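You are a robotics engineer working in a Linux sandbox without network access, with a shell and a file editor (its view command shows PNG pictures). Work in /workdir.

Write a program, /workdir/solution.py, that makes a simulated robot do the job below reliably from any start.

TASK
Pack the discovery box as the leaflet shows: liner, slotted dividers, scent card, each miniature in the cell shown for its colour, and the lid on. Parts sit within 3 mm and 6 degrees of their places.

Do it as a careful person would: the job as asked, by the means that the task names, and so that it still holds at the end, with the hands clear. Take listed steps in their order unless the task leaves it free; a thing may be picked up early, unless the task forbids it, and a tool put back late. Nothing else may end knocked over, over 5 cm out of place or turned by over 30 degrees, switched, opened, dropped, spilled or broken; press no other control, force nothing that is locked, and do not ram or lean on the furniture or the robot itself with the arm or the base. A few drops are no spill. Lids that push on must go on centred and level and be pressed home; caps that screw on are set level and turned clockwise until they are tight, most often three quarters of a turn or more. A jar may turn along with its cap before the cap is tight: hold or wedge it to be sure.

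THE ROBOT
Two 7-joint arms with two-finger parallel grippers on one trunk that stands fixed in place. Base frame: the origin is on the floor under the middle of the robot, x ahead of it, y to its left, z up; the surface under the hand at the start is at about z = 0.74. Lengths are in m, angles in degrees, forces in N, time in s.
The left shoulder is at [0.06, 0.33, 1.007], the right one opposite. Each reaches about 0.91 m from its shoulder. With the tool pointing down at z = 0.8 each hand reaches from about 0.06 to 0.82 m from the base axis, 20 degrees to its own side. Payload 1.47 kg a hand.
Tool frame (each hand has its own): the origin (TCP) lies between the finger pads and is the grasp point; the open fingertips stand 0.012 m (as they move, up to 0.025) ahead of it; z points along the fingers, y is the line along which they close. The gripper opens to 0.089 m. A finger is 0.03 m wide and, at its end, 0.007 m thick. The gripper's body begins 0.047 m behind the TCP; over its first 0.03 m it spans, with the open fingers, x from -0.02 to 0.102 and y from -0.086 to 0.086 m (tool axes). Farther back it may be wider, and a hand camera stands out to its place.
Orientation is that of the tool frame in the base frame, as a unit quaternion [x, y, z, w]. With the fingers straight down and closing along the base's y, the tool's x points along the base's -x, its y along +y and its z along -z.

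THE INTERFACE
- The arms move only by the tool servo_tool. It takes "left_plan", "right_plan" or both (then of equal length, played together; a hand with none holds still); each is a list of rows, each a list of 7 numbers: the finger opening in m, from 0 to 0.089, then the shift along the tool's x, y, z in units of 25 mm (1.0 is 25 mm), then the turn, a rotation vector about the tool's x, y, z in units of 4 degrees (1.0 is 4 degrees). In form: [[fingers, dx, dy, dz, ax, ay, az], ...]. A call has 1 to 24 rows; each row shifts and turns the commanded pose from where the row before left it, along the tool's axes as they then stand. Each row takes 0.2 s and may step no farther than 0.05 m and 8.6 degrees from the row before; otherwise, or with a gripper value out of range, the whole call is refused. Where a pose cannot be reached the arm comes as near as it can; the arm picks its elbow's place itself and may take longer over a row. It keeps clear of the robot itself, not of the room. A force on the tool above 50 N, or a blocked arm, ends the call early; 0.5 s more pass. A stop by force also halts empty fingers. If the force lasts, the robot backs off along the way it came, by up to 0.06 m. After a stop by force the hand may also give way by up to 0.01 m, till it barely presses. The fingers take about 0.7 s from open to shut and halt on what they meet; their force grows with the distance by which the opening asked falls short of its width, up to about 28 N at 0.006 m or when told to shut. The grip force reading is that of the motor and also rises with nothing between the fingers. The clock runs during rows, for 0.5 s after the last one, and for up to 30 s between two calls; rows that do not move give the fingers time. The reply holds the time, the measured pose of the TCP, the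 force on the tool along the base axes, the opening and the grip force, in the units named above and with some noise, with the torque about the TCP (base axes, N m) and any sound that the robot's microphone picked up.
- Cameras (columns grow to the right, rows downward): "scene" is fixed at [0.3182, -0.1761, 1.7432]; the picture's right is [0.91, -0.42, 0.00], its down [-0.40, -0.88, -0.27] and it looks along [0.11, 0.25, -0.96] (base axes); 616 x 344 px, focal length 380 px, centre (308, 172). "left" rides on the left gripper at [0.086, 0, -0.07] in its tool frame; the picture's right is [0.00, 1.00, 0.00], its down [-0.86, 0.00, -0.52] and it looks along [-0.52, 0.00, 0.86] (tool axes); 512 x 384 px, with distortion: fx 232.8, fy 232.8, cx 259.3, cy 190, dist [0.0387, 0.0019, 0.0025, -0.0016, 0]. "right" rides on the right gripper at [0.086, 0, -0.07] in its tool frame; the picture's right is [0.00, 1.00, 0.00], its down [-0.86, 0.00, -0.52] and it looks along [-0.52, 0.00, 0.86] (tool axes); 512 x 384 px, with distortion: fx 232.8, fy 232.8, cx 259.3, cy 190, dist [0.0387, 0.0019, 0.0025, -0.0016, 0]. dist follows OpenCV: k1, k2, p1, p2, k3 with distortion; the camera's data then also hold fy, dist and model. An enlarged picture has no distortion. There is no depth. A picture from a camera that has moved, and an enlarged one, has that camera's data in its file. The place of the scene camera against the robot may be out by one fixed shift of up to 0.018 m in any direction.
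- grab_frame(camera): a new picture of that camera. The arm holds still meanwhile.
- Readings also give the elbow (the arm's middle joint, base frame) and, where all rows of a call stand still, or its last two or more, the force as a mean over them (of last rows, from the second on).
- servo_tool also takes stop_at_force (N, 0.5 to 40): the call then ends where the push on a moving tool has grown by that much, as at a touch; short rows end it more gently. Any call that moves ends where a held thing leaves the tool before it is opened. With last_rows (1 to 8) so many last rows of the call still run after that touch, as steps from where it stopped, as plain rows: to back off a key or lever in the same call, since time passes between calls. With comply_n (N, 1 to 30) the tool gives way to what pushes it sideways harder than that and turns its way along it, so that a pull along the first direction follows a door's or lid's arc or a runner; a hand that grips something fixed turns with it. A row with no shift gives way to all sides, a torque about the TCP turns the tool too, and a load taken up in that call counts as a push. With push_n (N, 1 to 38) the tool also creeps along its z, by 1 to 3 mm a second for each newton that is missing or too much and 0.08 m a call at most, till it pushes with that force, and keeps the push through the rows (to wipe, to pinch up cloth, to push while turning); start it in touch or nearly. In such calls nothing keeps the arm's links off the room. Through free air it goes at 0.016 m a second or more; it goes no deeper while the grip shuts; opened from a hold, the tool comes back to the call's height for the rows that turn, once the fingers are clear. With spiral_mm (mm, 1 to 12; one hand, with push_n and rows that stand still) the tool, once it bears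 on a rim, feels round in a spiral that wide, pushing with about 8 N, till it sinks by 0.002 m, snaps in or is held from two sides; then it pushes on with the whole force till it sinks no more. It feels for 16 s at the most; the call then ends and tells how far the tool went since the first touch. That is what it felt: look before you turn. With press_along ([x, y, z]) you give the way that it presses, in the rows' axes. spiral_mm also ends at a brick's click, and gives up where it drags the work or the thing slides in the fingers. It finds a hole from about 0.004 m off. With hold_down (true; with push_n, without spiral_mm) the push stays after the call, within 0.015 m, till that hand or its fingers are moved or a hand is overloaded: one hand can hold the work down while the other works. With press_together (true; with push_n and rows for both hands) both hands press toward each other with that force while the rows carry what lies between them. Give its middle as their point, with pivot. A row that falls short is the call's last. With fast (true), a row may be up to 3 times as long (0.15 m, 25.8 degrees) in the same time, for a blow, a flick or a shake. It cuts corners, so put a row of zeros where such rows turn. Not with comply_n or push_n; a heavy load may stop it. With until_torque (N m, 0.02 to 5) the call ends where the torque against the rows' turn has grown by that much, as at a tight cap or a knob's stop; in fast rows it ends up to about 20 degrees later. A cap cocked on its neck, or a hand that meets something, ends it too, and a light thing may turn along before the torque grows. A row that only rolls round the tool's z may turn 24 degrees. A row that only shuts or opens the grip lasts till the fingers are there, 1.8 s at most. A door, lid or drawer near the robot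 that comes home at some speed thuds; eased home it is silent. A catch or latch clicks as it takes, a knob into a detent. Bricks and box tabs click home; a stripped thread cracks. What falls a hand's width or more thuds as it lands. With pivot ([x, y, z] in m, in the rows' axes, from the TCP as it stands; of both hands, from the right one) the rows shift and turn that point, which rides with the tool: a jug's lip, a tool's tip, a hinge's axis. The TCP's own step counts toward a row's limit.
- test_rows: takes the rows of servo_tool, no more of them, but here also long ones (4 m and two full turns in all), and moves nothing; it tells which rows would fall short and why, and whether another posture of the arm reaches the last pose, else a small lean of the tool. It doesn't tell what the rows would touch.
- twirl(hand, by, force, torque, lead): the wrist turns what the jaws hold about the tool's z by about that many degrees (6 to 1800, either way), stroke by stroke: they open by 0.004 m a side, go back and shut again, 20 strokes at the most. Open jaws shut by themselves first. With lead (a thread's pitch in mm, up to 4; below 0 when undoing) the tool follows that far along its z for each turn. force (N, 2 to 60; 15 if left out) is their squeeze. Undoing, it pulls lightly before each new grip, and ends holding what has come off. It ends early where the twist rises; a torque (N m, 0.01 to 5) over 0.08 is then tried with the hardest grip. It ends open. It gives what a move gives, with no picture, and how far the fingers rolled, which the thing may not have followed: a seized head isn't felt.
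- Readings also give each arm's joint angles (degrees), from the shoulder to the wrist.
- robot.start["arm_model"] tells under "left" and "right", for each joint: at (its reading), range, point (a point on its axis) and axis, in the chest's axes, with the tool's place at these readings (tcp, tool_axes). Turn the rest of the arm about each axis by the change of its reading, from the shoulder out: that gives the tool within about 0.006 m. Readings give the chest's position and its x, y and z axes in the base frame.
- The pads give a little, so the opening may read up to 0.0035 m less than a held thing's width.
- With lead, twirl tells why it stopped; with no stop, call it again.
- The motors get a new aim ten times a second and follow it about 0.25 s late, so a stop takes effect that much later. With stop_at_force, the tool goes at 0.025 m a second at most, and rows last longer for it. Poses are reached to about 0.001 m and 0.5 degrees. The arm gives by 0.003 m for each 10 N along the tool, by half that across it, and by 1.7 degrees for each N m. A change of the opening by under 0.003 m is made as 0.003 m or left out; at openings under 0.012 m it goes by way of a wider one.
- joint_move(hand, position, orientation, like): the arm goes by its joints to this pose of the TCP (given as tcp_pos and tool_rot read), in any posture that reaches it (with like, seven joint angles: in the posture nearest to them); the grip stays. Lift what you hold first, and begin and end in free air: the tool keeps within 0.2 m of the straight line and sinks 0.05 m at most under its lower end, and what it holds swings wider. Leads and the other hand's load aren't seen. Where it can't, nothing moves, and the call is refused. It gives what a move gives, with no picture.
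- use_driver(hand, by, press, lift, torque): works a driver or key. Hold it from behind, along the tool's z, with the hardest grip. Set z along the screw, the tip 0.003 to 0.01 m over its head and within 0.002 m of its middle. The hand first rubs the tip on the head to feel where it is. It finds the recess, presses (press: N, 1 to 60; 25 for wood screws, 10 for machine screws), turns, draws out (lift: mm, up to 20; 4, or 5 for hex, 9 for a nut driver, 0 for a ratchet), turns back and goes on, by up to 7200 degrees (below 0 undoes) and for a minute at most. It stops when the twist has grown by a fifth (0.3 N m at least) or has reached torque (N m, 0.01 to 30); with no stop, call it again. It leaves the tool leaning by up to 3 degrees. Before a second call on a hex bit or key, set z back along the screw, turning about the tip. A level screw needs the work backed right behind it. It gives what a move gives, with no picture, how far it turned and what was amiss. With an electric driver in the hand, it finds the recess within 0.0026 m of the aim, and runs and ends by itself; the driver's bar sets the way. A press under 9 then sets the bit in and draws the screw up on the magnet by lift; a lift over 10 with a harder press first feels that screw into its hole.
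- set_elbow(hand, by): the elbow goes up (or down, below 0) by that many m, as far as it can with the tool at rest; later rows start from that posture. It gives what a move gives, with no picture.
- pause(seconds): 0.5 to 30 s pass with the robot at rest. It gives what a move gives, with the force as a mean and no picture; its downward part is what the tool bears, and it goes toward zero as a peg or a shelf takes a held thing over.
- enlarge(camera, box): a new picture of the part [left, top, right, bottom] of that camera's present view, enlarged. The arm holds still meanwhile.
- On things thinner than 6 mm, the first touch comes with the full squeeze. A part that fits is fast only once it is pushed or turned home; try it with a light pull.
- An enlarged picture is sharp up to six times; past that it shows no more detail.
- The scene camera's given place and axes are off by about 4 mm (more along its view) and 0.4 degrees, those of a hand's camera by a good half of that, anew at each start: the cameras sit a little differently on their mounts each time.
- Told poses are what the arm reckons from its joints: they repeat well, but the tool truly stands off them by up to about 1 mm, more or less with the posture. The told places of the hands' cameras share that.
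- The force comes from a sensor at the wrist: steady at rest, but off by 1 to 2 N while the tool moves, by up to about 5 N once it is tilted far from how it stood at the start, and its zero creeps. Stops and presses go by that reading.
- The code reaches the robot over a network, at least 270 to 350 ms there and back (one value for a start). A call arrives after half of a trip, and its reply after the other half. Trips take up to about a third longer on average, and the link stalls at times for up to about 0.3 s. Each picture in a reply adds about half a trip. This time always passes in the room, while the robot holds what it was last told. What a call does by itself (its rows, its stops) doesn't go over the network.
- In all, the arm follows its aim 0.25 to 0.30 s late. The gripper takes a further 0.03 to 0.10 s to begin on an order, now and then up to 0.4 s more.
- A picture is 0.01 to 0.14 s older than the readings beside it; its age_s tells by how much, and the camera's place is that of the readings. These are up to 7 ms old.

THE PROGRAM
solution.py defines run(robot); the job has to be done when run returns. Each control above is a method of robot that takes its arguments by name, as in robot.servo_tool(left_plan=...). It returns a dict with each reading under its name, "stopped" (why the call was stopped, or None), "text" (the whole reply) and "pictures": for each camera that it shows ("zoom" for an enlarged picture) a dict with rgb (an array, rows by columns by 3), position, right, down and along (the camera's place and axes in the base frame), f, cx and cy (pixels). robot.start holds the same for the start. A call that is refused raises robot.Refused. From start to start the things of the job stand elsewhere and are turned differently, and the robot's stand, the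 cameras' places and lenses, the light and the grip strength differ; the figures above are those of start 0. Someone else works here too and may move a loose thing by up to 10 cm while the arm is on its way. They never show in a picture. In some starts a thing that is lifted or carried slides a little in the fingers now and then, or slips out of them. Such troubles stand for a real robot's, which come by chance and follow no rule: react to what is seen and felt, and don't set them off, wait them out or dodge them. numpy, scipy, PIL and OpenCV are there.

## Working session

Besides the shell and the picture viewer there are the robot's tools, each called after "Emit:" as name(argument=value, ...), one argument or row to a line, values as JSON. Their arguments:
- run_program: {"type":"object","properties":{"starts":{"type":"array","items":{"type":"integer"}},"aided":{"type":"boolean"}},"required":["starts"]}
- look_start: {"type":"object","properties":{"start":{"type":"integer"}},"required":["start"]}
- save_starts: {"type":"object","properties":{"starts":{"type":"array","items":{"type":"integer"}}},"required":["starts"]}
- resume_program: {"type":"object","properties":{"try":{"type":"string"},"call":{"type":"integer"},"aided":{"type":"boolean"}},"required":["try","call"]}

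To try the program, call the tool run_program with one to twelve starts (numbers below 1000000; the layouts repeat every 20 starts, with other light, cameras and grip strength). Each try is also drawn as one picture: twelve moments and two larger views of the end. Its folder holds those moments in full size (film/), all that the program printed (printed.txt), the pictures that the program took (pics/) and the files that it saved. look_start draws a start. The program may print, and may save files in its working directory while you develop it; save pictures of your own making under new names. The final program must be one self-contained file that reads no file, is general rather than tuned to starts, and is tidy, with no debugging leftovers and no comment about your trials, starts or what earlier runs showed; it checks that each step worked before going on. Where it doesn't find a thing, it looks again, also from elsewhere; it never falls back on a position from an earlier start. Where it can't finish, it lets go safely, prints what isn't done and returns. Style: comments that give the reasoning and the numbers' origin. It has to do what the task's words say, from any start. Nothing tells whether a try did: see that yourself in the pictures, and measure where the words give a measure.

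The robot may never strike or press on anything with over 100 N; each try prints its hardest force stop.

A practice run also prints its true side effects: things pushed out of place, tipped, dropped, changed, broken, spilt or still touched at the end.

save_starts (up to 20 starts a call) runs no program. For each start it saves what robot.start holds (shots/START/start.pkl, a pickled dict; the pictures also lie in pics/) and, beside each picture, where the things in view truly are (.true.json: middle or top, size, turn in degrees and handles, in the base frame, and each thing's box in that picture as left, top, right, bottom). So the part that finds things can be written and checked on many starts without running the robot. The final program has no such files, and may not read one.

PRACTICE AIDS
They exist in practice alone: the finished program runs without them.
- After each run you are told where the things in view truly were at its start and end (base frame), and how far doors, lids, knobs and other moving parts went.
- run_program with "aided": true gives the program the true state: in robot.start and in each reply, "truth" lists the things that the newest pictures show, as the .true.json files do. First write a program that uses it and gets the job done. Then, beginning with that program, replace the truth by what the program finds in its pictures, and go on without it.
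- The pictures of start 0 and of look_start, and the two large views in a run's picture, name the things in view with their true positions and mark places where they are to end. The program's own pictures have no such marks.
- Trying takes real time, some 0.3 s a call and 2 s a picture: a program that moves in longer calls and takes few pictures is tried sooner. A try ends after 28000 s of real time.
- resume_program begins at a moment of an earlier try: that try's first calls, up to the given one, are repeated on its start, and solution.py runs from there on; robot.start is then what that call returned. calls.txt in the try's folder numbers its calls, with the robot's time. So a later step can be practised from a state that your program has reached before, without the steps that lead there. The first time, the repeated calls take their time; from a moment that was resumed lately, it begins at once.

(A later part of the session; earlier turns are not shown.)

```bash
cd /workdir && ls runs/026_start519 runs/026_start519/film | head -40; cat runs/026_start519/printed.txt; cat runs/026_start513/printed.txt; cat build.sh; cat src/dev_hooks.py | head -110
```

```text
runs/026_start519:
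calls.txt
film
film.png
fits
log.txt
pics
printed.txt
solution.py

runs/026_start519/film:
00_0s.png
01_40s.png
02_95s.png
03_143s.png
04_210s.png
05_303s.png
06_466s.png
07_659s.png
08_858s.png
09_1004s.png
10_1176s.png
11_1333s.png
Trouble: the second yellow divider slipped out of the fingers.
Trouble: the red miniature slipped out of the fingers.
Trouble: the purple miniature slipped out of the fingers.
The box is packed and closed.
Trouble: the fingers missed the green miniature.
The box is packed and closed.
#!/bin/bash
cd /workdir
if [ "$1" = final ]; then cat src/[a-z]_*.py > solution.py; else cat src/[a-z]_*.py src/dev_hooks.py $1 > solution.py; fi
python3 -m py_compile solution.py && wc -l solution.py

# ======================= development hooks (not part of the final program)
import pickle, os, time as _time
_N=[0]; _LOG=[]
def _log(*a):
    with open('log.txt','a') as f: _print(*a,file=f)
_print=print
def print(*a,**k):
    _print(*a,**k); _log('>>',*a)
def overlay(view,shape,T,im=None):
    if im is None: im=view.rgb[:,:,::-1].copy()
    e=Edges(view,shape,T,1.5)
    if e.count:
        sc=max(0.5,2*e.pixel)
        off,found=e.nearest(sc)
        for u,o,f in zip(view.project(e.points),off,found):
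            cv2.circle(im,tuple((u*16).astype(int).tolist()),12,(0,255,0) if f and abs(o)<0.6*sc else (255,0,255),-1,cv2.LINE_AA,4)
    return im
def fmt(T): return f'[{T[0,3]:.1f} {T[1,3]:.1f} {T[2,3]:.1f} yaw {yaw_of(T):.1f} tilt {min(tilt_of(T),180-tilt_of(T)):.1f}]' if T is not None else 'None'
def fmt6(D): return np.round(np.r_[D[:3,3],turn_of(D)],2).tolist()
_CALL=[0]; _DEPTH=[0]; _TRUTH=[None]
def _flush(): pass
def _save(kind,r,views,shape,guess,spread,pivot,note=''):
    _N[0]+=1; nm=type(shape).__name__; pv=guess if pivot is None else pivot
    if r.pose is None: return
    _log(f'   {kind}{_N[0]:03d} {nm} m={r.matched:.2f} n={r.count:.0f} {fmt(r.pose)} d={fmt6(inverse(pv)@r.pose@inverse(guess)@pv)} {note}')
    os.makedirs('fits',exist_ok=True)
    if kind=='fallen': nm='Fallen'
    cv2.imwrite(f'fits/{_N[0]:03d}_{nm}.jpg',np.hstack([overlay(v,shape,r.pose) for v in views[-3:]]),[1,88])
    attrs={k:v for k,v in vars(shape).items() if k in('length','colour')}; attrs['n']=len(getattr(shape,'plates',[]))
    pickle.dump(dict(views=[dict(rgb=cv2.imencode('.jpg',v.rgb,[1,97,cv2.IMWRITE_JPEG_SAMPLING_FACTOR,cv2.IMWRITE_JPEG_SAMPLING_FACTOR_444])[1],focal=v.focal,centre=v.centre,told=v.told,pose=v.pose,solids=v.solids,wood=v.wood) for v in views],shape=type(shape).__name__,attrs=attrs,guess=guess,spread=spread,pivot=pivot,result=r.pose,matched=r.matched,truth=_TRUTH[0]),open(f'fits/{_N[0]:03d}_{nm}.pkl','wb'))
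def _outer(f,after):
    def g(*a,**k):
        _DEPTH[0]+=1
        try: r=f(*a,**k)
        finally: _DEPTH[0]-=1
        if not _DEPTH[0]: after(r,*a,**k)
        return r
    return g
def _tr(shape):
    return [f"TRUE {t['centre']} yaw {t['yaw']} tilt {t['tilt']}" for t in (_TRUTH[0] or []) if t['name']==getattr(shape,'colour','')+' miniature']
fit=_outer(fit,lambda r,views,shape,guess,spread,pivot=None,thorough=True:_save('fit',r,views,shape,guess,spread,pivot))
fit_turned=_outer(fit_turned,lambda r,views,shape,guesses,spread,pivot=None:_save('fit',r,views,shape,min(guesses,key=lambda g:difference(g,r.pose)[1]),spread,pivot))
fit_fallen=_outer(fit_fallen,lambda r,views,shape,point:_save('fallen',r,views,shape,pose(point),None,None,f'mid {apply(r.pose,(0,0,28)).round(0)} axis {r.pose[:3,2].round(2)} {_tr(shape)}'))
fit_mount=_outer(fit_mount,lambda r,views,shape,guess:_log(f'   mount {len(views)}',(fmt6(r[0])[:3],fmt(r[1])) if r else None))
def _loose(r,space,shape,seeds):
    _save('loose',r,space.views,shape,r.pose,None,None,f'merit {r.merit:.2f} mid {apply(r.pose,shape.extent.mean(0)).round(0)} slots {slots_show(space.views,shape,r.pose) if shape.slotted else 0:.2f}')
fit_loose=_outer(fit_loose,_loose)
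_feel=Arm.feel_to
def feel_to(self,goal,force,step):
    f0=self.force; z0=self.aim[2,3]; r=_feel(self,goal,force,step)
    _log(f'   feel {self.side[0]} {z0:.0f}>{goal[2,3]:.0f} short={r:.1f} err={np.round(self.pose[:3,3]-goal[:3,3],1).tolist()} dF={np.round(self.force-f0,1).tolist()} gap={self.gap:.1f} c{_CALL[0]}')
    return r
Arm.feel_to=feel_to
_spot=TableMap.spot
def spot(self,shape,allowed,turns):
    _flush(); T,s=_spot(self,shape,allowed,turns); _log(f'   spot {type(shape).__name__} {getattr(shape,"colour","")} {s:.2f} {fmt(T)}'); return T,s
TableMap.spot=spot
def _trace(name):
    f=getattr(Packer,name)
    def g(self,*a,**k):
        _flush()
        _log(name,*[x.name if isinstance(x,Thing) else x.side if isinstance(x,Arm) else '' for x in a],f'c{_CALL[0]}',*[f'j={[round(j) for j in x.joints]} {fmt(x.pose)}' for x in a if isinstance(x,Arm)])
        try: return f(self,*a,**k)
        finally: _flush()
    setattr(Packer,name,g)
for _n in _TRACE if '_TRACE' in globals() else ('overview','locate','locate_miniature','locate_fallen','examine_fallen','hand_over','examine','calibrate','read_leaflet','pick','set_down','put_aside','pack','press','line_up','check_cells','close'):
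    if hasattr(Packer,_n): _trace(_n)
_plan=Packer.plan
def plan(self,thing,seat):
    t=_time.process_time(); a,g,p=_plan(self,thing,seat)
    _log(f'   plan {a.side} span {thing.shape.span(g)} tool {fmt(thing.pose@g)} effort {self.effort(a,thing,thing.pose,g):.1f} place {fmt(p)} {_time.process_time()-t:.0f}s'); return a,g,p
Packer.plan=plan
_blobs=Packer.blobs
def blobs(self,*a):
    r=_blobs(self,*a); _log('   blobs',np.round(r[:4]).tolist()); return r
Packer.blobs=blobs
class _Spy:
    def __init__(s,r): s._r=r; s.start=r.start; s.Refused=r.Refused
    def __getattr__(s,n):
        f=getattr(s._r,n)
        def g(**k):
            r=f(**k); _CALL[0]+=1
            if r.get('truth'): _TRUTH[0]=r['truth']
            if r.get('stopped') and 'as much as was asked' not in r['stopped']: _log(f'   STOP c{_CALL[0]}',r['stopped'][:200],r['left_tcp_pos'],r['right_tcp_pos'],r['left_finger_gap'],r['right_finger_gap'])
            if n=='joint_move': _log('   joint_move',r[k['hand']+'_joint angles'],r[k['hand']+'_tcp_pos'],f'c{_CALL[0]}')
            for l in r.get('text','').split('\n'):
                if 'sound' in l or 'heard' in l or 'microphone' in l: _log(f'   SOUND c{_CALL[0]}',l[:120])
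            return r
        return g
_run=run
def run(robot):
    t0=_time.time()
    try: _run(_Spy(robot))
    except Exception:
        import traceback; print(traceback.format_exc()[-900:])
    finally: _flush(); _log(f'real {_time.time()-t0:.0f}s cpu {_time.process_time():.0f}s')


_cap=cap_shows
def cap_shows(views,colour,T):
    r=_cap(views,colour,T)
    if r>0.25: _log(f'   cap {colour} {r:.2f}')
    return r
```

Emit:
run_program(
  starts=[600,602,603,606,607,608,609,610,611,612,615,616],
)

```text
start 600: the program ran to its end; ended at 1070 s after 422 calls; force stops 0; side effects: none; picture: runs/027_start600/film.png
truly, at the start (base frame, m): discovery box middle [0.648, 0.092, 0.757], turned -172.0 degrees; grooved liner middle [0.612, 0.28, 0.76], turned -10.0 degrees; black divider middle [0.363, 0.309, 0.77], turned -104.0 degrees; yellow divider middle [0.421, 0.294, 0.77], turned -104.0 degrees; black divider middle [0.392, 0.302, 0.77], turned -104.0 degrees; yellow divider middle [0.45, 0.287, 0.77], turned -104.0 degrees; scent card middle [0.479, 0.28, 0.773], turned -104.0 degrees; red miniature middle [0.516, 0.017, 0.77], turned 99.0 degrees; orange miniature middle [0.541, -0.157, 0.768], turned -18.0 degrees; yellow miniature middle [0.485, -0.199, 0.768], turned -111.0 degrees; green miniature middle [0.592, -0.338, 0.768], turned 66.0 degrees; teal miniature middle [0.721, -0.145, 0.768], turned 131.0 degrees; blue miniature middle [0.534, -0.074, 0.768], turned -143.0 degrees; purple miniature middle [0.48, -0.317, 0.768], turned -172.0 degrees; pink miniature middle [0.531, 0.112, 0.77], turned 87.0 degrees; white miniature middle [0.431, -0.247, 0.768], turned 133.0 degrees
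truly, at the end (base frame, m): discovery box middle [0.65, 0.092, 0.757], turned -171.0 degrees; grooved liner middle [0.651, 0.091, 0.766], turned 9.0 degrees; black divider middle [0.649, 0.105, 0.764], turned -172.0 degrees; yellow divider middle [0.668, 0.091, 0.763], turned 99.0 degrees; black divider middle [0.654, 0.072, 0.764], turned -171.0 degrees; yellow divider middle [0.635, 0.086, 0.764], turned 99.0 degrees; scent card middle [0.644, 0.144, 0.775], turned -171.0 degrees; red miniature middle [0.615, 0.117, 0.775], turned 8.0 degrees; orange miniature middle [0.647, 0.122, 0.774], turned -82.0 degrees; yellow miniature middle [0.68, 0.126, 0.773], turned -172.0 degrees; green miniature middle [0.62, 0.084, 0.775], turned 98.0 degrees; teal miniature middle [0.652, 0.089, 0.774], turned 101.0 degrees; blue miniature middle [0.684, 0.093, 0.773], turned -78.0 degrees; purple miniature middle [0.625, 0.05, 0.774], turned -170.0 degrees; pink miniature middle [0.657, 0.056, 0.774], turned 101.0 degrees; white miniature middle [0.69, 0.061, 0.773], turned 98.0 degrees
The white miniature is not as it was; looking for it.
The box is packed and closed.

start 602: the program ran to its end; ended at 780 s after 300 calls; force stops 0; side effects: none; picture: runs/027_start602/film.png
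truly, at the start (base frame, m): discovery box middle [0.672, 0.069, 0.757], turned -47.0 degrees; grooved liner middle [0.681, 0.294, 0.76], turned 178.0 degrees; black divider middle [0.387, 0.3, 0.77], turned -94.0 degrees; yellow divider middle [0.447, 0.297, 0.77], turned -94.0 degrees; black divider middle [0.417, 0.298, 0.77], turned -94.0 degrees; yellow divider middle [0.477, 0.295, 0.77], turned -94.0 degrees; scent card middle [0.507, 0.293, 0.773], turned -94.0 degrees; red miniature middle [0.881, -0.165, 0.768], turned -71.0 degrees; orange miniature middle [0.403, -0.234, 0.768], turned -30.0 degrees; yellow miniature middle [0.462, -0.003, 0.768], turned -49.0 degrees; green miniature middle [0.678, -0.338, 0.768], turned 115.0 degrees; teal miniature middle [0.456, -0.142, 0.768], turned -1.0 degrees; blue miniature middle [0.576, -0.359, 0.768], turned 50.0 degrees; purple miniature middle [0.648, -0.136, 0.768], turned -104.0 degrees; pink miniature middle [0.403, -0.122, 0.768], turned -165.0 degrees; white miniature middle [0.562, -0.265, 0.768], turned -18.0 degrees
truly, at the end (base frame, m): discovery box middle [0.672, 0.069, 0.757], turned -46.0 degrees; grooved liner middle [0.672, 0.068, 0.766], turned 133.0 degrees; black divider middle [0.663, 0.059, 0.764], turned -47.0 degrees; yellow divider middle [0.663, 0.082, 0.764], turned 43.0 degrees; black divider middle [0.687, 0.082, 0.764], turned -47.0 degrees; yellow divider middle [0.686, 0.059, 0.764], turned 43.0 degrees; scent card middle [0.634, 0.033, 0.775], turned -46.0 degrees; red miniature middle [0.849, -0.127, 0.756], turned -88.0 degrees; orange miniature middle [0.403, -0.234, 0.768], turned -30.0 degrees; yellow miniature middle [0.462, -0.003, 0.768], turned -49.0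 degrees; green miniature middle [0.678, -0.338, 0.768], turned 115.0 degrees; teal miniature middle [0.456, -0.142, 0.768], turned -1.0 degrees; blue miniature middle [0.576, -0.359, 0.768], turned 50.0 degrees; purple miniature middle [0.648, -0.136, 0.768], turned -104.0 degrees; pink miniature middle [0.403, -0.122, 0.768], turned -165.0 degrees; white miniature middle [0.562, -0.265, 0.768], turned -18.0 degrees
Trouble: the liner does not sit in the fingers as it should.
Trouble: the red miniature slipped out of the fingers.
Not done: the red miniature is out of reach. Not packed: red miniature, orange miniature, yellow miniature, green miniature, teal miniature, blue miniature, purple miniature, pink miniature, white miniature, lid.

start 603: the program ran to its end; ended at 1287 s after 495 calls; force stops 0; side effects: none; picture: runs/027_start603/film.png
truly, at the start (base frame, m): discovery box middle [0.572, -0.037, 0.757], turned 138.0 degrees; grooved liner middle [0.668, 0.187, 0.76], turned -140.0 degrees; black divider middle [0.402, 0.175, 0.77], turned -109.0 degrees; yellow divider middle [0.459, 0.156, 0.77], turned -109.0 degrees; black divider middle [0.43, 0.165, 0.77], turned -109.0 degrees; yellow divider middle [0.487, 0.146, 0.77], turned -109.0 degrees; scent card middle [0.516, 0.136, 0.773], turned -109.0 degrees; red miniature middle [0.422, -0.176, 0.768], turned -175.0 degrees; orange miniature middle [0.731, -0.235, 0.768], turned -120.0 degrees; yellow miniature middle [0.628, -0.172, 0.768], turned 116.0 degrees; green miniature middle [0.725, -0.141, 0.768], turned -12.0 degrees; teal miniature middle [0.496, -0.179, 0.768], turned 16.0 degrees; blue miniature middle [0.717, -0.043, 0.768], turned 46.0 degrees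; purple miniature middle [0.451, 0.003, 0.768], turned -41.0 degrees; pink miniature middle [0.624, -0.391, 0.768], turned 115.0 degrees; white miniature middle [0.498, -0.424, 0.768], turned 65.0 degrees
truly, at the end (base frame, m): discovery box middle [0.572, -0.037, 0.757], turned 138.0 degrees; grooved liner middle [0.572, -0.037, 0.766], turned -43.0 degrees; black divider middle [0.582, -0.027, 0.764], turned 137.0 degrees; yellow divider middle [0.582, -0.05, 0.764], turned 47.0 degrees; black divider middle [0.559, -0.051, 0.764], turned -43.0 degrees; yellow divider middle [0.558, -0.028, 0.764], turned 47.0 degrees; scent card middle [0.608, 0.001, 0.775], turned -43.0 degrees; red miniature middle [0.568, 0.008, 0.774], turned -135.0 degrees; teal miniature middle [0.571, -0.039, 0.774], turned 48.0 degrees; purple miniature middle [0.524, -0.041, 0.774], turned -45.0 degrees; ribboned lid middle [0.572, -0.036, 0.801], turned -43.0 degrees; tube connector middle [0.42, 0.393, 0.746], turned 0.0 degrees; tube connector middle [0.457, 0.415, 0.746], turned 0.0 degrees; tube connector middle [0.494, 0.397, 0.746], turned 0.0 degrees; tube connector middle [0.531, 0.409, 0.746], turned 0.0 degrees; marine feed bottle middle [0.625, 0.405, 0.795], turned -90.0 degrees
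Trouble: the leaflet could not be read.
Trouble: the first black divider slipped out of the fingers.
Trouble: the fingers missed the first black divider.
The white miniature is not as it was; looking for it.
The box is packed and closed.

start 606: the program ran to its end; ended at 1086 s after 423 calls; force stops 0; side effects: none; picture: runs/027_start606/film.png
truly, at the start (base frame, m): discovery box middle [0.594, 0.088, 0.757], turned 90.0 degrees; grooved liner middle [0.636, 0.358, 0.76], turned -3.0 degrees; black divider middle [0.394, 0.328, 0.77], turned -81.0 degrees; yellow divider middle [0.454, 0.338, 0.77], turned -81.0 degrees; black divider middle [0.424, 0.333, 0.77], turned -81.0 degrees; yellow divider middle [0.483, 0.342, 0.77], turned -81.0 degrees; scent card middle [0.513, 0.347, 0.773], turned -81.0 degrees; red miniature middle [0.677, -0.201, 0.768], turned -3.0 degrees; orange miniature middle [0.769, -0.263, 0.768], turned -139.0 degrees; yellow miniature middle [0.654, -0.07, 0.768], turned 9.0 degrees; green miniature middle [0.601, -0.106, 0.768], turned -23.0 degrees; teal miniature middle [0.885, -0.141, 0.768], turned -30.0 degrees; blue miniature middle [0.406, 0.095, 0.768], turned -27.0 degrees; purple miniature middle [0.585, -0.263, 0.768], turned 150.0 degrees; pink miniature middle [0.414, 0.188, 0.768], turned 159.0 degrees; white miniature middle [0.42, 0.01, 0.768], turned -176.0 degrees
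truly, at the end (base frame, m): discovery box middle [0.595, 0.088, 0.757], turned 91.0 degrees; grooved liner middle [0.596, 0.088, 0.766], turned 90.0 degrees; black divider middle [0.582, 0.088, 0.764], turned -90.0 degrees; yellow divider middle [0.599, 0.104, 0.764], turned 0.0 degrees; black divider middle [0.615, 0.088, 0.764], turned -89.0 degrees; yellow divider middle [0.599, 0.072, 0.764], turned 0.0 degrees; scent card middle [0.542, 0.087, 0.775], turned -90.0 degrees; red miniature middle [0.566, 0.054, 0.774], turned 0.0 degrees; orange miniature middle [0.567, 0.088, 0.774], turned 180.0 degrees; yellow miniature middle [0.566, 0.12, 0.774], turned 0.0 degrees; green miniature middle [0.599, 0.056, 0.774], turned -90.0 degrees; teal miniature middle [0.599, 0.088, 0.774], turned -90.0 degrees; blue miniature middle [0.599, 0.121, 0.774], turned -90.0 degrees; purple miniature middle [0.632, 0.055, 0.774], turned 179.0 degrees; white miniature middle [0.632, 0.121, 0.774], turned -180.0 degrees; ribboned lid middle [0.596, 0.087, 0.801], turned -90.0 degrees
Trouble: the fingers missed the teal miniature.
The box is packed and closed.

start 607: the program ran to its end; ended at 1048 s after 409 calls; force stops 0; side effects: none; picture: runs/027_start607/film.png
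truly, at the start (base frame, m): discovery box middle [0.411, 0.072, 0.756], turned -112.0 degrees; grooved liner middle [0.579, 0.312, 0.76], turned -75.0 degrees; black divider middle [0.329, 0.281, 0.77], turned -91.0 degrees; yellow divider middle [0.389, 0.279, 0.77], turned -91.0 degrees; black divider middle [0.359, 0.28, 0.77], turned -91.0 degrees; yellow divider middle [0.419, 0.279, 0.77], turned -91.0 degrees; scent card middle [0.449, 0.278, 0.773], turned -91.0 degrees; red miniature middle [0.525, 0.088, 0.77], turned -179.0 degrees; orange miniature middle [0.598, 0.152, 0.77], turned 122.0 degrees; yellow miniature middle [0.688, 0.167, 0.768], turned -38.0 degrees; green miniature middle [0.747, -0.194, 0.768], turned 79.0 degrees; teal miniature middle [0.426, -0.275, 0.768], turned -50.0 degrees; blue miniature middle [0.392, -0.21, 0.768], turned -149.0 degrees; purple miniature middle [0.541, 0.166, 0.77], turned -24.0 degrees; pink miniature middle [0.628, -0.014, 0.769], turned 21.0 degrees; white miniature middle [0.696, 0.09, 0.768], turned 6.0 degrees
truly, at the end (base frame, m): discovery box middle [0.412, 0.071, 0.756], turned -111.0 degrees; grooved liner middle [0.413, 0.071, 0.765], turned -111.0 degrees; black divider middle [0.425, 0.066, 0.763], turned -111.0 degrees; yellow divider middle [0.404, 0.057, 0.763], turned -21.0 degrees; black divider middle [0.395, 0.078, 0.763], turned -111.0 degrees; yellow divider middle [0.416, 0.087, 0.763], turned -21.0 degrees; scent card middle [0.461, 0.052, 0.775], turned -111.0 degrees; red miniature middle [0.452, 0.091, 0.774], turned 158.0 degrees; orange miniature middle [0.441, 0.061, 0.774], turned 157.0 degrees; yellow miniature middle [0.428, 0.03, 0.774], turned -111.0 degrees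; green miniature middle [0.422, 0.102, 0.773], turned 69.0 degrees; teal miniature middle [0.41, 0.072, 0.773], turned -22.0 degrees; blue miniature middle [0.398, 0.041, 0.773], turned -111.0 degrees; purple miniature middle [0.391, 0.115, 0.773], turned -22.0 degrees; pink miniature middle [0.38, 0.085, 0.773], turned 68.0 degrees; white miniature middle [0.368, 0.053, 0.773], turned -22.0 degrees
Trouble: the fingers missed the red miniature.
The box is packed and closed.

start 608: the program ran to its end; ended at 1095 s after 431 calls; force stops 0; side effects: none; picture: runs/027_start608/film.png
truly, at the start (base frame, m): discovery box middle [0.609, 0.033, 0.757], turned 144.0 degrees; grooved liner middle [0.59, 0.209, 0.76], turned 151.0 degrees; black divider middle [0.336, 0.203, 0.77], turned -93.0 degrees; yellow divider middle [0.396, 0.2, 0.77], turned -93.0 degrees; black divider middle [0.366, 0.202, 0.77], turned -93.0 degrees; yellow divider middle [0.426, 0.198, 0.77], turned -93.0 degrees; scent card middle [0.456, 0.197, 0.773], turned -93.0 degrees; red miniature middle [0.599, -0.225, 0.768], turned 83.0 degrees; orange miniature middle [0.613, -0.145, 0.77], turned 7.0 degrees; yellow miniature middle [0.382, -0.171, 0.768], turned 147.0 degrees; green miniature middle [0.342, -0.007, 0.768], turned 33.0 degrees; teal miniature middle [0.646, -0.333, 0.768], turned 27.0 degrees; blue miniature middle [0.522, -0.182, 0.768], turned 41.0 degrees; purple miniature middle [0.488, 0.036, 0.77], turned 26.0 degrees; pink miniature middle [0.467, -0.075, 0.77], turned 120.0 degrees; white miniature middle [0.568, -0.345, 0.768], turned -71.0 degrees
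truly, at the end (base frame, m): discovery box middle [0.61, 0.033, 0.757], turned 145.0 degrees; grooved liner middle [0.61, 0.033, 0.766], turned -35.0 degrees; black divider middle [0.618, 0.044, 0.764], turned -35.0 degrees; green miniature middle [0.582, 0.05, 0.774], turned -36.0 degrees; purple miniature middle [0.563, 0.022, 0.774], turned 52.0 degrees; pink miniature middle [0.59, 0.004, 0.774], turned 147.0 degrees; ribboned lid middle [0.611, 0.033, 0.801], turned 145.0 degrees; tube connector middle [0.37, 0.393, 0.746], turned 0.0 degrees; tube connector middle [0.407, 0.415, 0.746], turned 0.0 degrees; tube connector middle [0.444, 0.397, 0.746], turned 0.0 degrees; tube connector middle [0.481, 0.409, 0.746], turned 0.0 degrees; marine feed bottle middle [0.575, 0.405, 0.795], turned -90.0 degrees; divider rack middle [0.398, 0.2, 0.751], turned -93.0 degrees; violet feed bottle middle [0.575, 0.485, 0.795], turned -90.0 degrees; dosing pump middle [0.568, 0.65, 0.778], turned -90.0 degrees
Trouble: the fingers missed the red miniature.
The box is packed and closed.

start 609: the program ran to its end; ended at 1127 s after 442 calls; force stops 0; side effects: none; picture: runs/027_start609/film.png
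truly, at the start (base frame, m): discovery box middle [0.663, 0.004, 0.757], turned -27.0 degrees; grooved liner middle [0.654, 0.281, 0.76], turned 134.0 degrees; black divider middle [0.389, 0.233, 0.77], turned -89.0 degrees; yellow divider middle [0.449, 0.234, 0.77], turned -89.0 degrees; black divider middle [0.419, 0.233, 0.77], turned -89.0 degrees; yellow divider middle [0.479, 0.234, 0.77], turned -89.0 degrees; scent card middle [0.509, 0.235, 0.773], turned -89.0 degrees; red miniature middle [0.569, 0.138, 0.77], turned 3.0 degrees; orange miniature middle [0.582, -0.354, 0.768], turned 149.0 degrees; yellow miniature middle [0.686, -0.132, 0.768], turned -7.0 degrees; green miniature middle [0.729, 0.141, 0.768], turned -165.0 degrees; teal miniature middle [0.459, -0.039, 0.768], turned 139.0 degrees; blue miniature middle [0.475, -0.259, 0.768], turned -23.0 degrees; purple miniature middle [0.428, 0.103, 0.768], turned 82.0 degrees; pink miniature middle [0.707, -0.279, 0.768], turned 63.0 degrees; white miniature middle [0.545, -0.057, 0.769], turned -175.0 degrees
truly, at the end (base frame, m): discovery box middle [0.663, 0.004, 0.757], turned -27.0 degrees; grooved liner middle [0.663, 0.005, 0.766], turned -27.0 degrees; black divider middle [0.669, 0.018, 0.764], turned -27.0 degrees; yellow divider middle [0.676, -0.005, 0.764], turned -117.0 degrees; black divider middle [0.654, -0.012, 0.764], turned -27.0 degrees; yellow divider middle [0.647, 0.01, 0.764], turned -117.0 degrees; scent card middle [0.687, 0.051, 0.775], turned -27.0 degrees; red miniature middle [0.647, 0.047, 0.774], turned 63.0 degrees; orange miniature middle [0.676, 0.032, 0.774], turned -118.0 degrees; yellow miniature middle [0.707, 0.018, 0.774], turned 63.0 degrees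; green miniature middle [0.633, 0.017, 0.774], turned -117.0 degrees; teal miniature middle [0.662, 0.002, 0.774], turned 153.0 degrees; blue miniature middle [0.691, -0.011, 0.774], turned 62.0 degrees; purple miniature middle [0.618, -0.011, 0.774], turned 63.0 degrees; pink miniature middle [0.647, -0.026, 0.774], turned 154.0 degrees; white miniature middle [0.676, -0.041, 0.774], turned -117.0 degrees
Trouble: the right hand did not arrive (191 mm short).
The white miniature is not as it was; looking for it.
The box is packed and closed.

start 610: the program ran to its end; ended at 1066 s after 422 calls; force stops 0; side effects: none; picture: runs/027_start610/film.png
truly, at the start (base frame, m): discovery box middle [0.512, -0.085, 0.757], turned 175.0 degrees; grooved liner middle [0.647, 0.151, 0.76], turned -83.0 degrees; black divider middle [0.408, 0.115, 0.77], turned -76.0 degrees; yellow divider middle [0.467, 0.129, 0.77], turned -76.0 degrees; black divider middle [0.437, 0.122, 0.77], turned -76.0 degrees; yellow divider middle [0.496, 0.136, 0.77], turned -76.0 degrees; scent card middle [0.525, 0.143, 0.773], turned -76.0 degrees; red miniature middle [0.671, -0.259, 0.768], turned -121.0 degrees; orange miniature middle [0.826, -0.417, 0.768], turned -124.0 degrees; yellow miniature middle [0.659, -0.035, 0.77], turned -72.0 degrees; green miniature middle [0.417, -0.219, 0.768], turned 129.0 degrees; teal miniature middle [0.495, -0.219, 0.768], turned 113.0 degrees; blue miniature middle [0.77, -0.14, 0.768], turned -170.0 degrees; purple miniature middle [0.643, -0.489, 0.768], turned 138.0 degrees; pink miniature middle [0.709, -0.151, 0.769], turned -108.0 degrees; white miniature middle [0.774, -0.333, 0.768], turned 170.0 degrees
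truly, at the end (base frame, m): discovery box middle [0.512, -0.085, 0.757], turned 175.0 degrees; grooved liner middle [0.512, -0.085, 0.766], turned -5.0 degrees; black divider middle [0.513, -0.071, 0.764], turned -5.0 degrees; yellow divider middle [0.528, -0.089, 0.764], turned -95.0 degrees; black divider middle [0.511, -0.104, 0.764], turned -5.0 degrees; yellow divider middle [0.496, -0.086, 0.764], turned -95.0 degrees; scent card middle [0.515, -0.032, 0.775], turned -4.0 degrees; red miniature middle [0.481, -0.052, 0.774], turned -5.0 degrees; orange miniature middle [0.514, -0.055, 0.774], turned -5.0 degrees; yellow miniature middle [0.547, -0.058, 0.774], turned -4.0 degrees; teal miniature middle [0.511, -0.088, 0.774], turned 85.0 degrees; blue miniature middle [0.545, -0.091, 0.774], turned 174.0 degrees; pink miniature middle [0.51, -0.12, 0.774], turned -95.0 degrees; white miniature middle [0.542, -0.123, 0.774], turned 175.0 degrees; ribboned lid middle [0.513, -0.085, 0.801], turned 175.0 degrees; tube connector middle [0.42, 0.343, 0.746], turned 0.0 degrees
The box is packed and closed.

start 611: the program ran to its end; ended at 1042 s after 414 calls; force stops 0; side effects: none; picture: runs/027_start611/film.png
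truly, at the start (base frame, m): discovery box middle [0.386, -0.079, 0.757], turned 76.0 degrees; grooved liner middle [0.507, 0.123, 0.76], turned 178.0 degrees; black divider middle [0.257, 0.112, 0.77], turned -69.0 degrees; yellow divider middle [0.312, 0.134, 0.77], turned -69.0 degrees; black divider middle [0.284, 0.123, 0.77], turned -69.0 degrees; yellow divider middle [0.34, 0.145, 0.77], turned -69.0 degrees; scent card middle [0.368, 0.156, 0.773], turned -69.0 degrees; red miniature middle [0.376, -0.523, 0.768], turned 24.0 degrees; orange miniature middle [0.576, -0.304, 0.768], turned -168.0 degrees; yellow miniature middle [0.445, -0.406, 0.768], turned 2.0 degrees; green miniature middle [0.287, -0.218, 0.768], turned -111.0 degrees; teal miniature middle [0.226, -0.168, 0.768], turned 21.0 degrees; blue miniature middle [0.51, -0.256, 0.768], turned -106.0 degrees; purple miniature middle [0.271, -0.277, 0.768], turned -164.0 degrees; pink miniature middle [0.577, -0.38, 0.768], turned 15.0 degrees; white miniature middle [0.383, -0.26, 0.768], turned 133.0 degrees
truly, at the end (base frame, m): discovery box middle [0.386, -0.079, 0.757], turned 76.0 degrees; grooved liner middle [0.386, -0.08, 0.766], turned 76.0 degrees; black divider middle [0.373, -0.077, 0.764], turned -104.0 degrees; yellow divider middle [0.393, -0.065, 0.764], turned -14.0 degrees; black divider middle [0.405, -0.085, 0.764], turned -104.0 degrees; yellow divider middle [0.385, -0.097, 0.764], turned -14.0 degrees; scent card middle [0.334, -0.067, 0.775], turned -104.0 degrees; orange miniature middle [0.357, -0.073, 0.774], turned -104.0 degrees; yellow miniature middle [0.365, -0.041, 0.774], turned 165.0 degrees; green miniature middle [0.381, -0.114, 0.774], turned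 -104.0 degrees; blue miniature middle [0.396, -0.049, 0.774], turned -14.0 degrees; pink miniature middle [0.421, -0.09, 0.774], turned 166.0 degrees; white miniature middle [0.429, -0.058, 0.774], turned 166.0 degrees; ribboned lid middle [0.386, -0.08, 0.801], turned -104.0 degrees; violet feed bottle middle [0.475, 0.435, 0.795], turned -90.0 degrees; marine feed bottle middle [0.475, 0.355, 0.795], turned -90.0 degrees
Trouble: the yellow miniature slipped out of the fingers.
The box is packed and closed.

start 612: the program ran to its end; ended at 1689 s after 625 calls; force stops 0; side effects: none; picture: runs/027_start612/film.png
truly, at the start (base frame, m): discovery box middle [0.631, 0.295, 0.755], turned -56.0 degrees; grooved liner middle [0.383, 0.04, 0.761], turned 117.0 degrees; black divider middle [0.375, 0.32, 0.77], turned -112.0 degrees; yellow divider middle [0.431, 0.297, 0.77], turned -112.0 degrees; black divider middle [0.403, 0.309, 0.77], turned -112.0 degrees; yellow divider middle [0.459, 0.286, 0.77], turned -112.0 degrees; scent card middle [0.487, 0.275, 0.773], turned -112.0 degrees; red miniature middle [0.413, -0.334, 0.768], turned 95.0 degrees; orange miniature middle [0.681, -0.127, 0.768], turned -3.0 degrees; yellow miniature middle [0.581, -0.219, 0.768], turned 70.0 degrees; green miniature middle [0.773, -0.186, 0.768], turned 41.0 degrees; teal miniature middle [0.433, -0.274, 0.768], turned -92.0 degrees; blue miniature middle [0.586, -0.157, 0.768], turned -68.0 degrees; purple miniature middle [0.684, -0.026, 0.768], turned 130.0 degrees; pink miniature middle [0.689, -0.338, 0.768], turned -45.0 degrees; white miniature middle [0.633, -0.26, 0.768], turned 0.0 degrees
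truly, at the end (base frame, m): discovery box middle [0.632, 0.294, 0.755], turned -57.0 degrees; grooved liner middle [0.632, 0.293, 0.764], turned 123.0 degrees; black divider middle [0.621, 0.286, 0.762], turned -57.0 degrees; black divider middle [0.648, 0.304, 0.762], turned 123.0 degrees; scent card middle [0.587, 0.265, 0.773], turned 123.0 degrees; red miniature middle [0.624, 0.249, 0.772], turned -149.0 degrees; orange miniature middle [0.606, 0.277, 0.772], turned 34.0 degrees; yellow miniature middle [0.589, 0.305, 0.772], turned 120.0 degrees; green miniature middle [0.652, 0.267, 0.772], turned -148.0 degrees; teal miniature middle [0.635, 0.295, 0.772], turned 32.0 degrees; blue miniature middle [0.617, 0.323, 0.772], turned 33.0 degrees; purple miniature middle [0.681, 0.285, 0.772], turned -147.0 degrees; pink miniature middle [0.662, 0.312, 0.772], turned 33.0 degrees; white miniature middle [0.645, 0.34, 0.772], turned 33.0 degrees; ribboned lid middle [0.633, 0.293, 0.799], turned -57.0 degrees; tube connector middle [0.37, 0.493, 0.746], turned 0.0 degrees
Trouble: the right hand did not arrive (114 mm short).
Trouble: the red miniature slipped out of the fingers.
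Trouble: the fingers missed the green miniature.
The pink miniature is not as it was; looking for it.
The white miniature is not as it was; looking for it.
The box is packed and closed.

start 615: the program ran to its end; ended at 495 s after 190 calls; force stops 0; side effects: set liner is still touched; picture: runs/027_start615/film.png
truly, at the start (base frame, m): discovery box middle [0.534, -0.142, 0.757], turned 158.0 degrees; grooved liner middle [0.692, 0.238, 0.76], turned 95.0 degrees; black divider middle [0.369, 0.231, 0.77], turned -96.0 degrees; yellow divider middle [0.429, 0.225, 0.77], turned -96.0 degrees; black divider middle [0.399, 0.228, 0.77], turned -96.0 degrees; yellow divider middle [0.459, 0.221, 0.77], turned -96.0 degrees; scent card middle [0.488, 0.218, 0.773], turned -96.0 degrees; red miniature middle [0.485, 0.035, 0.77], turned 132.0 degrees; orange miniature middle [0.567, -0.474, 0.768], turned 99.0 degrees; yellow miniature middle [0.574, -0.292, 0.768], turned 63.0 degrees; green miniature middle [0.543, -0.409, 0.768], turned 82.0 degrees; teal miniature middle [0.332, -0.06, 0.768], turned 117.0 degrees; blue miniature middle [0.356, -0.134, 0.768], turned -27.0 degrees; purple miniature middle [0.468, -0.321, 0.768], turned 76.0 degrees; pink miniature middle [0.385, 0.087, 0.768], turned 169.0 degrees; white miniature middle [0.744, -0.352, 0.768], turned 144.0 degrees
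truly, at the end (base frame, m): discovery box middle [0.536, -0.145, 0.757], turned 164.0 degrees; grooved liner middle [0.414, -0.047, 0.849], turned -15.0 degrees; black divider middle [0.369, 0.231, 0.77], turned -96.0 degrees; yellow divider middle [0.429, 0.225, 0.77], turned -96.0 degrees; black divider middle [0.399, 0.228, 0.77], turned -96.0 degrees; yellow divider middle [0.459, 0.221, 0.77], turned -96.0 degrees; scent card middle [0.488, 0.218, 0.773], turned -96.0 degrees; red miniature middle [0.485, 0.035, 0.77], turned 132.0 degrees; orange miniature middle [0.567, -0.474, 0.768], turned 99.0 degrees; yellow miniature middle [0.574, -0.292, 0.768], turned 63.0 degrees; green miniature middle [0.543, -0.409, 0.768], turned 82.0 degrees; teal miniature middle [0.332, -0.06, 0.768], turned 117.0 degrees; blue miniature middle [0.356, -0.134, 0.768], turned -27.0 degrees; purple miniature middle [0.468, -0.321, 0.768], turned 76.0 degrees; pink miniature middle [0.385, 0.087, 0.768], turned 169.0 degrees; white miniature middle [0.744, -0.352, 0.768], turned 144.0 degrees
Trouble: the liner does not sit in the fingers as it should.
Not done: there is no room to set the liner down. Not packed: liner, first black divider, second black divider, first yellow divider, second yellow divider, scent card, red miniature, orange miniature, yellow miniature, green miniature, teal miniature, blue miniature, purple miniature, pink miniature, white miniature, lid.

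start 616: the program ran to its end; ended at 1196 s after 446 calls; force stops 0; side effects: none; picture: runs/027_start616/film.png
truly, at the start (base frame, m): discovery box middle [0.494, -0.008, 0.757], turned 112.0 degrees; grooved liner middle [0.653, 0.211, 0.76], turned -174.0 degrees; black divider middle [0.44, 0.189, 0.77], turned -85.0 degrees; yellow divider middle [0.5, 0.194, 0.77], turned -85.0 degrees; black divider middle [0.47, 0.192, 0.77], turned -85.0 degrees; yellow divider middle [0.53, 0.197, 0.77], turned -85.0 degrees; scent card middle [0.56, 0.2, 0.773], turned -85.0 degrees; red miniature middle [0.606, -0.293, 0.768], turned 67.0 degrees; orange miniature middle [0.701, -0.356, 0.768], turned 1.0 degrees; yellow miniature middle [0.646, 0.085, 0.768], turned 54.0 degrees; green miniature middle [0.568, -0.131, 0.77], turned -8.0 degrees; teal miniature middle [0.581, -0.455, 0.768], turned 137.0 degrees; blue miniature middle [0.607, -0.038, 0.77], turned -170.0 degrees; purple miniature middle [0.404, -0.381, 0.768], turned 106.0 degrees; pink miniature middle [0.761, -0.371, 0.768], turned 123.0 degrees; white miniature middle [0.545, -0.317, 0.768], turned 97.0 degrees
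truly, at the end (base frame, m): discovery box middle [0.494, -0.008, 0.757], turned 112.0 degrees; grooved liner middle [0.494, -0.008, 0.766], turned -69.0 degrees; black divider middle [0.507, -0.003, 0.764], turned -69.0 degrees; yellow divider middle [0.497, -0.025, 0.764], turned 21.0 degrees; black divider middle [0.476, -0.015, 0.763], turned -69.0 degrees; yellow divider middle [0.485, 0.006, 0.764], turned 21.0 degrees; scent card middle [0.542, 0.012, 0.776], turned -68.0 degrees; red miniature middle [0.51, 0.034, 0.774], turned 111.0 degrees; orange miniature middle [0.521, 0.002, 0.774], turned 23.0 degrees; yellow miniature middle [0.533, -0.029, 0.775], turned 111.0 degrees; green miniature middle [0.479, 0.021, 0.773], turned 21.0 degrees; teal miniature middle [0.491, -0.009, 0.774], turned -160.0 degrees; blue miniature middle [0.503, -0.04, 0.774], turned -68.0 degrees; purple miniature middle [0.448, 0.009, 0.773], turned 111.0 degrees; pink miniature middle [0.46, -0.02, 0.773], turned 110.0 degrees; white miniature middle [0.473, -0.052, 0.773], turned 112.0 degrees
Trouble: the blue miniature slipped out of the fingers.
The box is packed and closed.
```

```bash
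cd /workdir && grep -n "" runs/027_start615/log.txt | sed -n '/pack liner/,$p' | cut -c1-190 | head -80
```

```text
36:pack liner  c65
37:locate liner  c65
38:   spot Liner  0.86 [696.0 238.7 740.0 yaw 94.7 tilt 0.0]
39:   fit006 Liner m=1.00 n=214 [695.5 238.4 740.7 yaw 94.7 tilt 0.2] d=[-0.27, 0.49, -0.26, -0.03, -0.17, -0.01] 
40:   plan left span 6.0 tool [746.8 242.5 792.9 yaw -85.3 tilt 0.2] effort 2.3 place None 0s
41:pick left liner  c68 j=[33, 51, -48, 64, 36, 79, 20] [717.4 251.1 912.9 yaw -150.2 tilt 0.2]
42:   feel l 834>793 short=0.0 err=[-0.0, -0.5, 0.6] dF=[0.2, -0.4, -0.3] gap=15.1 c70
43:   feel l 793>813 short=0.0 err=[-0.0, -0.4, 0.6] dF=[-0.4, -0.1, -0.8] gap=5.9 c72
44:line_up left  c72 j=[31, 67, -52, 56, 48, 76, 84] [746.8 242.1 813.5 yaw -85.4 tilt 0.3]
45:   fit007 Box m=0.89 n=206 [534.5 -141.8 742.9 yaw 158.4 tilt 0.2] d=[-0.05, -0.29, 0.19, -0.76, -0.28, -0.06] 
46:   fit008 Liner m=0.21 n=42 [497.2 -130.5 812.0 yaw -21.8 tilt 0.7] d=[1.46, -0.21, 0.52, -0.03, -0.6, 0.07] 
47:   fit009 Liner m=0.33 n=87 [498.1 -130.9 811.2 yaw -21.8 tilt 1.1] d=[2.68, -0.25, 1.33, -0.11, -1.06, 0.13] 
48:   fit010 Liner m=0.84 n=116 [494.8 -129.1 797.0 yaw -23.1 tilt 0.9] d=[-2.77, -0.93, 15.22, -0.39, -0.21, 1.41] 
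49:   feel l 852>835 short=0.0 err=[-0.4, 0.0, -0.5] dF=[-0.2, -0.1, 0.0] gap=5.9 c82
50:   feel l 835>818 short=11.4 err=[-0.2, 0.1, 11.4] dF=[0.4, -0.4, 1.4] gap=5.9 c83
51:   feel l 830>851 short=0.0 err=[-0.5, 0.1, -0.2] dF=[0.0, 0.5, -1.6] gap=5.9 c84
52:line_up left  c84 j=[66, 60, -36, 53, 31, 76, 17] [515.5 -194.4 850.6 yaw 159.9 tilt 0.7]
53:   fit011 Box m=0.89 n=224 [535.0 -142.6 742.6 yaw 158.8 tilt 0.4] d=[-0.7, 0.62, -0.28, -0.23, -0.06, 0.43] 
54:   fit012 Liner m=1.00 n=53 [497.0 -130.3 811.9 yaw -21.6 tilt 0.4] d=[0.54, -0.28, -0.24, 0.01, 0.31, 0.08] 
55:   feel l 850>834 short=0.0 err=[-0.3, -0.0, -0.2] dF=[-0.4, -0.1, 0.3] gap=5.9 c91
56:   feel l 834>818 short=14.2 err=[0.3, -0.4, 14.2] dF=[-0.4, 0.3, 1.4] gap=5.9 c92
57:   feel l 832>850 short=0.0 err=[-0.5, -0.1, -0.6] dF=[0.7, -0.2, -1.6] gap=5.9 c93
58:line_up left  c93 j=[65, 61, -35, 50, 30, 77, 18] [516.2 -196.5 849.4 yaw 160.4 tilt 1.1]
59:   fit013 Box m=0.90 n=224 [535.1 -143.2 742.6 yaw 159.6 tilt 0.5] d=[-0.32, 0.46, -0.06, -0.11, -0.05, 0.75] 
60:   fit014 Liner m=1.00 n=49 [494.7 -131.0 813.1 yaw -21.2 tilt 0.9] d=[-0.17, -0.15, -0.27, 0.01, 0.21, -0.03] 
61:   fit015 Liner m=0.94 n=102 [494.3 -130.9 813.2 yaw -21.2 tilt 1.1] d=[-0.17, -0.15, -0.47, -0.03, -0.2, -0.04] 
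62:   fit016 Liner m=0.94 n=102 [494.3 -130.9 813.3 yaw -21.1 tilt 1.2] d=[-0.12, -0.13, -0.61, -0.09, -0.25, -0.08] 
63:   feel l 850>833 short=0.0 err=[0.4, -0.7, 0.0] dF=[-0.2, 0.2, 0.1] gap=5.9 c102
64:   feel l 833>817 short=14.9 err=[0.4, -1.0, 14.9] dF=[0.4, 0.1, 1.8] gap=5.9 c103
65:   feel l 832>849 short=0.0 err=[0.2, 0.6, -0.3] dF=[-0.5, 0.1, -1.9] gap=5.9 c104
66:line_up left  c104 j=[64, 60, -34, 51, 29, 76, 20] [517.2 -197.3 849.1 yaw 161.2 tilt 0.7]
67:   fit017 Box m=0.95 n=224 [534.8 -143.2 742.5 yaw 160.8 tilt 0.6] d=[0.21, 0.13, -0.11, -0.03, 0.02, 1.2] 
68:   fit018 Liner m=1.00 n=49 [496.6 -132.0 812.3 yaw -20.7 tilt 1.0] d=[0.37, 0.17, -0.44, 0.08, 0.29, -0.05] 
69:   fit019 Liner m=0.94 n=100 [496.3 -132.1 812.5 yaw -20.7 tilt 1.1] d=[0.42, 0.25, -0.65, 0.04, -0.06, -0.09] 
70:   fit020 Liner m=0.94 n=100 [496.2 -132.2 812.7 yaw -20.6 tilt 1.0] d=[0.54, 0.3, -0.93, -0.07, -0.14, -0.17] 
71:   feel l 849>833 short=0.0 err=[0.1, 0.3, -1.0] dF=[-0.5, 0.0, -0.1] gap=5.9 c113
72:   feel l 833>816 short=13.5 err=[0.1, -0.0, 13.5] dF=[0.8, 0.1, 1.2] gap=5.9 c114
73:   feel l 830>849 short=0.0 err=[0.0, -0.2, 0.0] dF=[-0.4, -0.4, -1.4] gap=5.9 c115
74:line_up left  c115 j=[63, 61, -31, 48, 27, 77, 22] [518.7 -197.7 848.6 yaw 162.3 tilt 1.2]
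75:   fit021 Box m=0.98 n=225 [535.0 -145.0 742.6 yaw 161.5 tilt 0.7] d=[-0.76, 1.59, 0.2, -0.1, -0.06, 0.77] 
76:   fit022 Liner m=1.00 n=56 [495.9 -133.4 811.2 yaw -19.3 tilt 0.7] d=[-0.08, 0.07, 0.64, -0.12, -0.21, 0.12] 
77:   fit023 Liner m=0.94 n=105 [495.7 -133.4 811.2 yaw -19.3 tilt 0.9] d=[-0.11, 0.07, 0.53, -0.2, -0.4, 0.12] 
78:   fit024 Liner m=0.94 n=105 [495.7 -133.3 811.1 yaw -19.4 tilt 0.9] d=[-0.2, 0.04, 0.71, -0.12, -0.38, 0.17] 
79:   feel l 849>833 short=0.0 err=[0.2, -0.5, -0.4] dF=[-0.2, -0.2, 0.6] gap=5.9 c124
80:   feel l 833>817 short=15.8 err=[1.0, -0.3, 15.8] dF=[-0.4, 0.0, 1.2] gap=5.9 c125
81:   feel l 832>849 short=0.0 err=[-0.3, -0.1, -0.1] dF=[0.3, -0.1, -1.6] gap=5.9 c126
82:line_up left  c126 j=[62, 61, -29, 47, 25, 77, 24] [519.2 -200.5 849.1 yaw 163.3 tilt 1.0]
83:   fit025 Box m=0.90 n=224 [535.2 -145.0 742.6 yaw 162.5 tilt 0.6] d=[-0.13, 0.02, -0.08, 0.12, 0.02, 0.98] 
84:   fit026 Liner m=1.00 n=50 [496.1 -136.0 812.3 yaw -18.6 tilt 1.1] d=[0.2, 0.05, -0.46, 0.05, 0.29, 0.02] 
85:   fit027 Liner m=0.94 n=102 [495.6 -135.9 812.6 yaw -18.6 tilt 1.1] d=[0.24, 0.09, -0.76, 0.02, -0.24, 0.0] 
86:   fit028 Liner m=0.94 n=102 [495.6 -136.1 812.8 yaw -18.6 tilt 1.0] d=[0.36, 0.14, -1.04, -0.09, -0.32, -0.06] 
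87:   feel l 848>832 short=0.0 err=[-0.2, -0.2, -0.1] dF=[0.1, 0.2, 0.2] gap=5.9 c135
88:   feel l 832>816 short=11.5 err=[0.6, -0.2, 11.5] dF=[-0.3, 0.3, -0.2] gap=5.9 c136
89:   feel l 828>848 short=0.0 err=[-0.4, -0.2, 1.9] dF=[0.3, -0.3, -0.4] gap=5.9 c137
90:line_up left  c137 j=[62, 60, -29, 49, 24, 75, 24] [520.0 -198.9 850.4 yaw 163.8 tilt 1.5]
91:   fit029 Box m=0.90 n=225 [534.9 -146.1 742.8 yaw 163.0 tilt 0.5] d=[-0.14, 1.12, 0.21, 0.03, -0.02, 0.51] 
92:   fit030 Liner m=1.00 n=59 [494.9 -137.2 811.4 yaw -17.8 tilt 0.9] d=[-0.0, 0.08, 1.47, -0.22, -0.83, 0.19] 
93:   fit031 Liner m=0.95 n=106 [494.2 -137.0 811.8 yaw -17.8 tilt 1.8] d=[-0.0, 0.02, 1.04, -0.26, -1.68, 0.23] 
94:   fit032 Liner m=0.95 n=106 [494.1 -136.8 811.7 yaw -17.8 tilt 1.8] d=[-0.12, -0.03, 1.32, -0.14, -1.71, 0.28] 
95:   feel l 850>834 short=0.0 err=[0.9, 0.3, -0.3] dF=[0.1, -0.6, 0.3] gap=5.9 c146
96:   feel l 834>817 short=0.0 err=[1.3, 0.4, -0.1] dF=[-0.2, 0.8, -0.5] gap=5.9 c147
97:   feel l 817>807 short=0.0 err=[1.5, 0.3, 0.1] dF=[-0.6, -0.9, 0.9] gap=5.9 c148
98:   feel l 807>844 short=0.0 err=[2.0, 0.8, -0.9] dF=[0.7, 0.9, -0.7] gap=5.9 c149
99:line_up left  c149 j=[63, 58, -28, 54, 22, 71, 26] [519.7 -199.3 842.8 yaw 165.1 tilt 2.8]
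100:   fit033 Box m=0.90 n=225 [535.5 -145.3 742.7 yaw 164.1 tilt 0.5] d=[-0.26, -0.94, -0.09, -0.0, 0.01, 1.08] 
101:   fit034 Liner m=0.54 n=50 [497.5 -137.9 809.5 yaw -16.7 tilt 0.5] d=[1.01, 0.38, 0.39, 0.01, -0.24, 0.02] 
102:   fit035 Liner m=1.00 n=93 [498.0 -138.3 812.0 yaw -16.1 tilt 1.1] d=[2.58, 0.78, -1.7, 0.4, -0.75, -0.49] 
103:   fit036 Liner m=1.00 n=92 [497.9 -138.5 812.2 yaw -15.9 tilt 1.2] d=[2.96, 0.89, -2.09, 0.26, -1.01, -0.77] 
104:   feel l 842>826 short=4.2 err=[0.4, -1.5, 4.2] dF=[-0.3, -0.4, 0.6] gap=5.9 c158
105:   feel l 830>840 short=0.0 err=[0.5, 1.2, 0.2] dF=[0.6, 0.2, -0.8] gap=5.9 c159
106:line_up left  c159 j=[64, 57, -28, 56, 22, 69, 26] [520.8 -199.0 840.4 yaw 165.6 tilt 3.5]
107:   fit037 Box m=0.99 n=226 [536.5 -145.5 742.8 yaw 164.4 tilt 0.6] d=[-1.05, -0.11, 0.11, -0.06, -0.05, 0.27] 
108:   fit038 Liner m=0.65 n=43 [496.3 -136.7 811.3 yaw -15.9 tilt 1.0] d=[0.11, 0.26, -0.96, 0.15, 0.51, -0.1] 
109:   fit039 Liner m=0.91 n=88 [496.5 -136.9 811.5 yaw -15.6 tilt 1.2] d=[0.43, 0.5, -0.97, 0.35, 0.8, -0.41] 
110:   fit040 Liner m=0.94 n=94 [496.0 -137.2 811.9 yaw -15.0 tilt 1.0] d=[0.98, 0.81, -1.55, 0.22, 0.27, -1.01] 
111:   feel l 839>823 short=0.0 err=[1.0, -0.6, -0.3] dF=[-0.2, -0.2, 0.0] gap=5.7 c168
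112:   feel l 823>807 short=0.0 err=[1.0, -0.5, -0.2] dF=[0.0, -0.1, 0.5] gap=5.7 c169
113:   feel l 807>797 short=9.8 err=[1.1, -0.7, 9.8] dF=[0.0, -0.3, 0.8] gap=5.7 c170
114:   feel l 806>797 short=9.5 err=[0.9, -0.6, 9.5] dF=[0.2, 0.1, -0.1] gap=5.7 c171
115:   feel l 806>843 short=0.0 err=[0.4, 0.8, -0.6] dF=[-0.2, 0.3, -1.3] gap=5.7 c172
```

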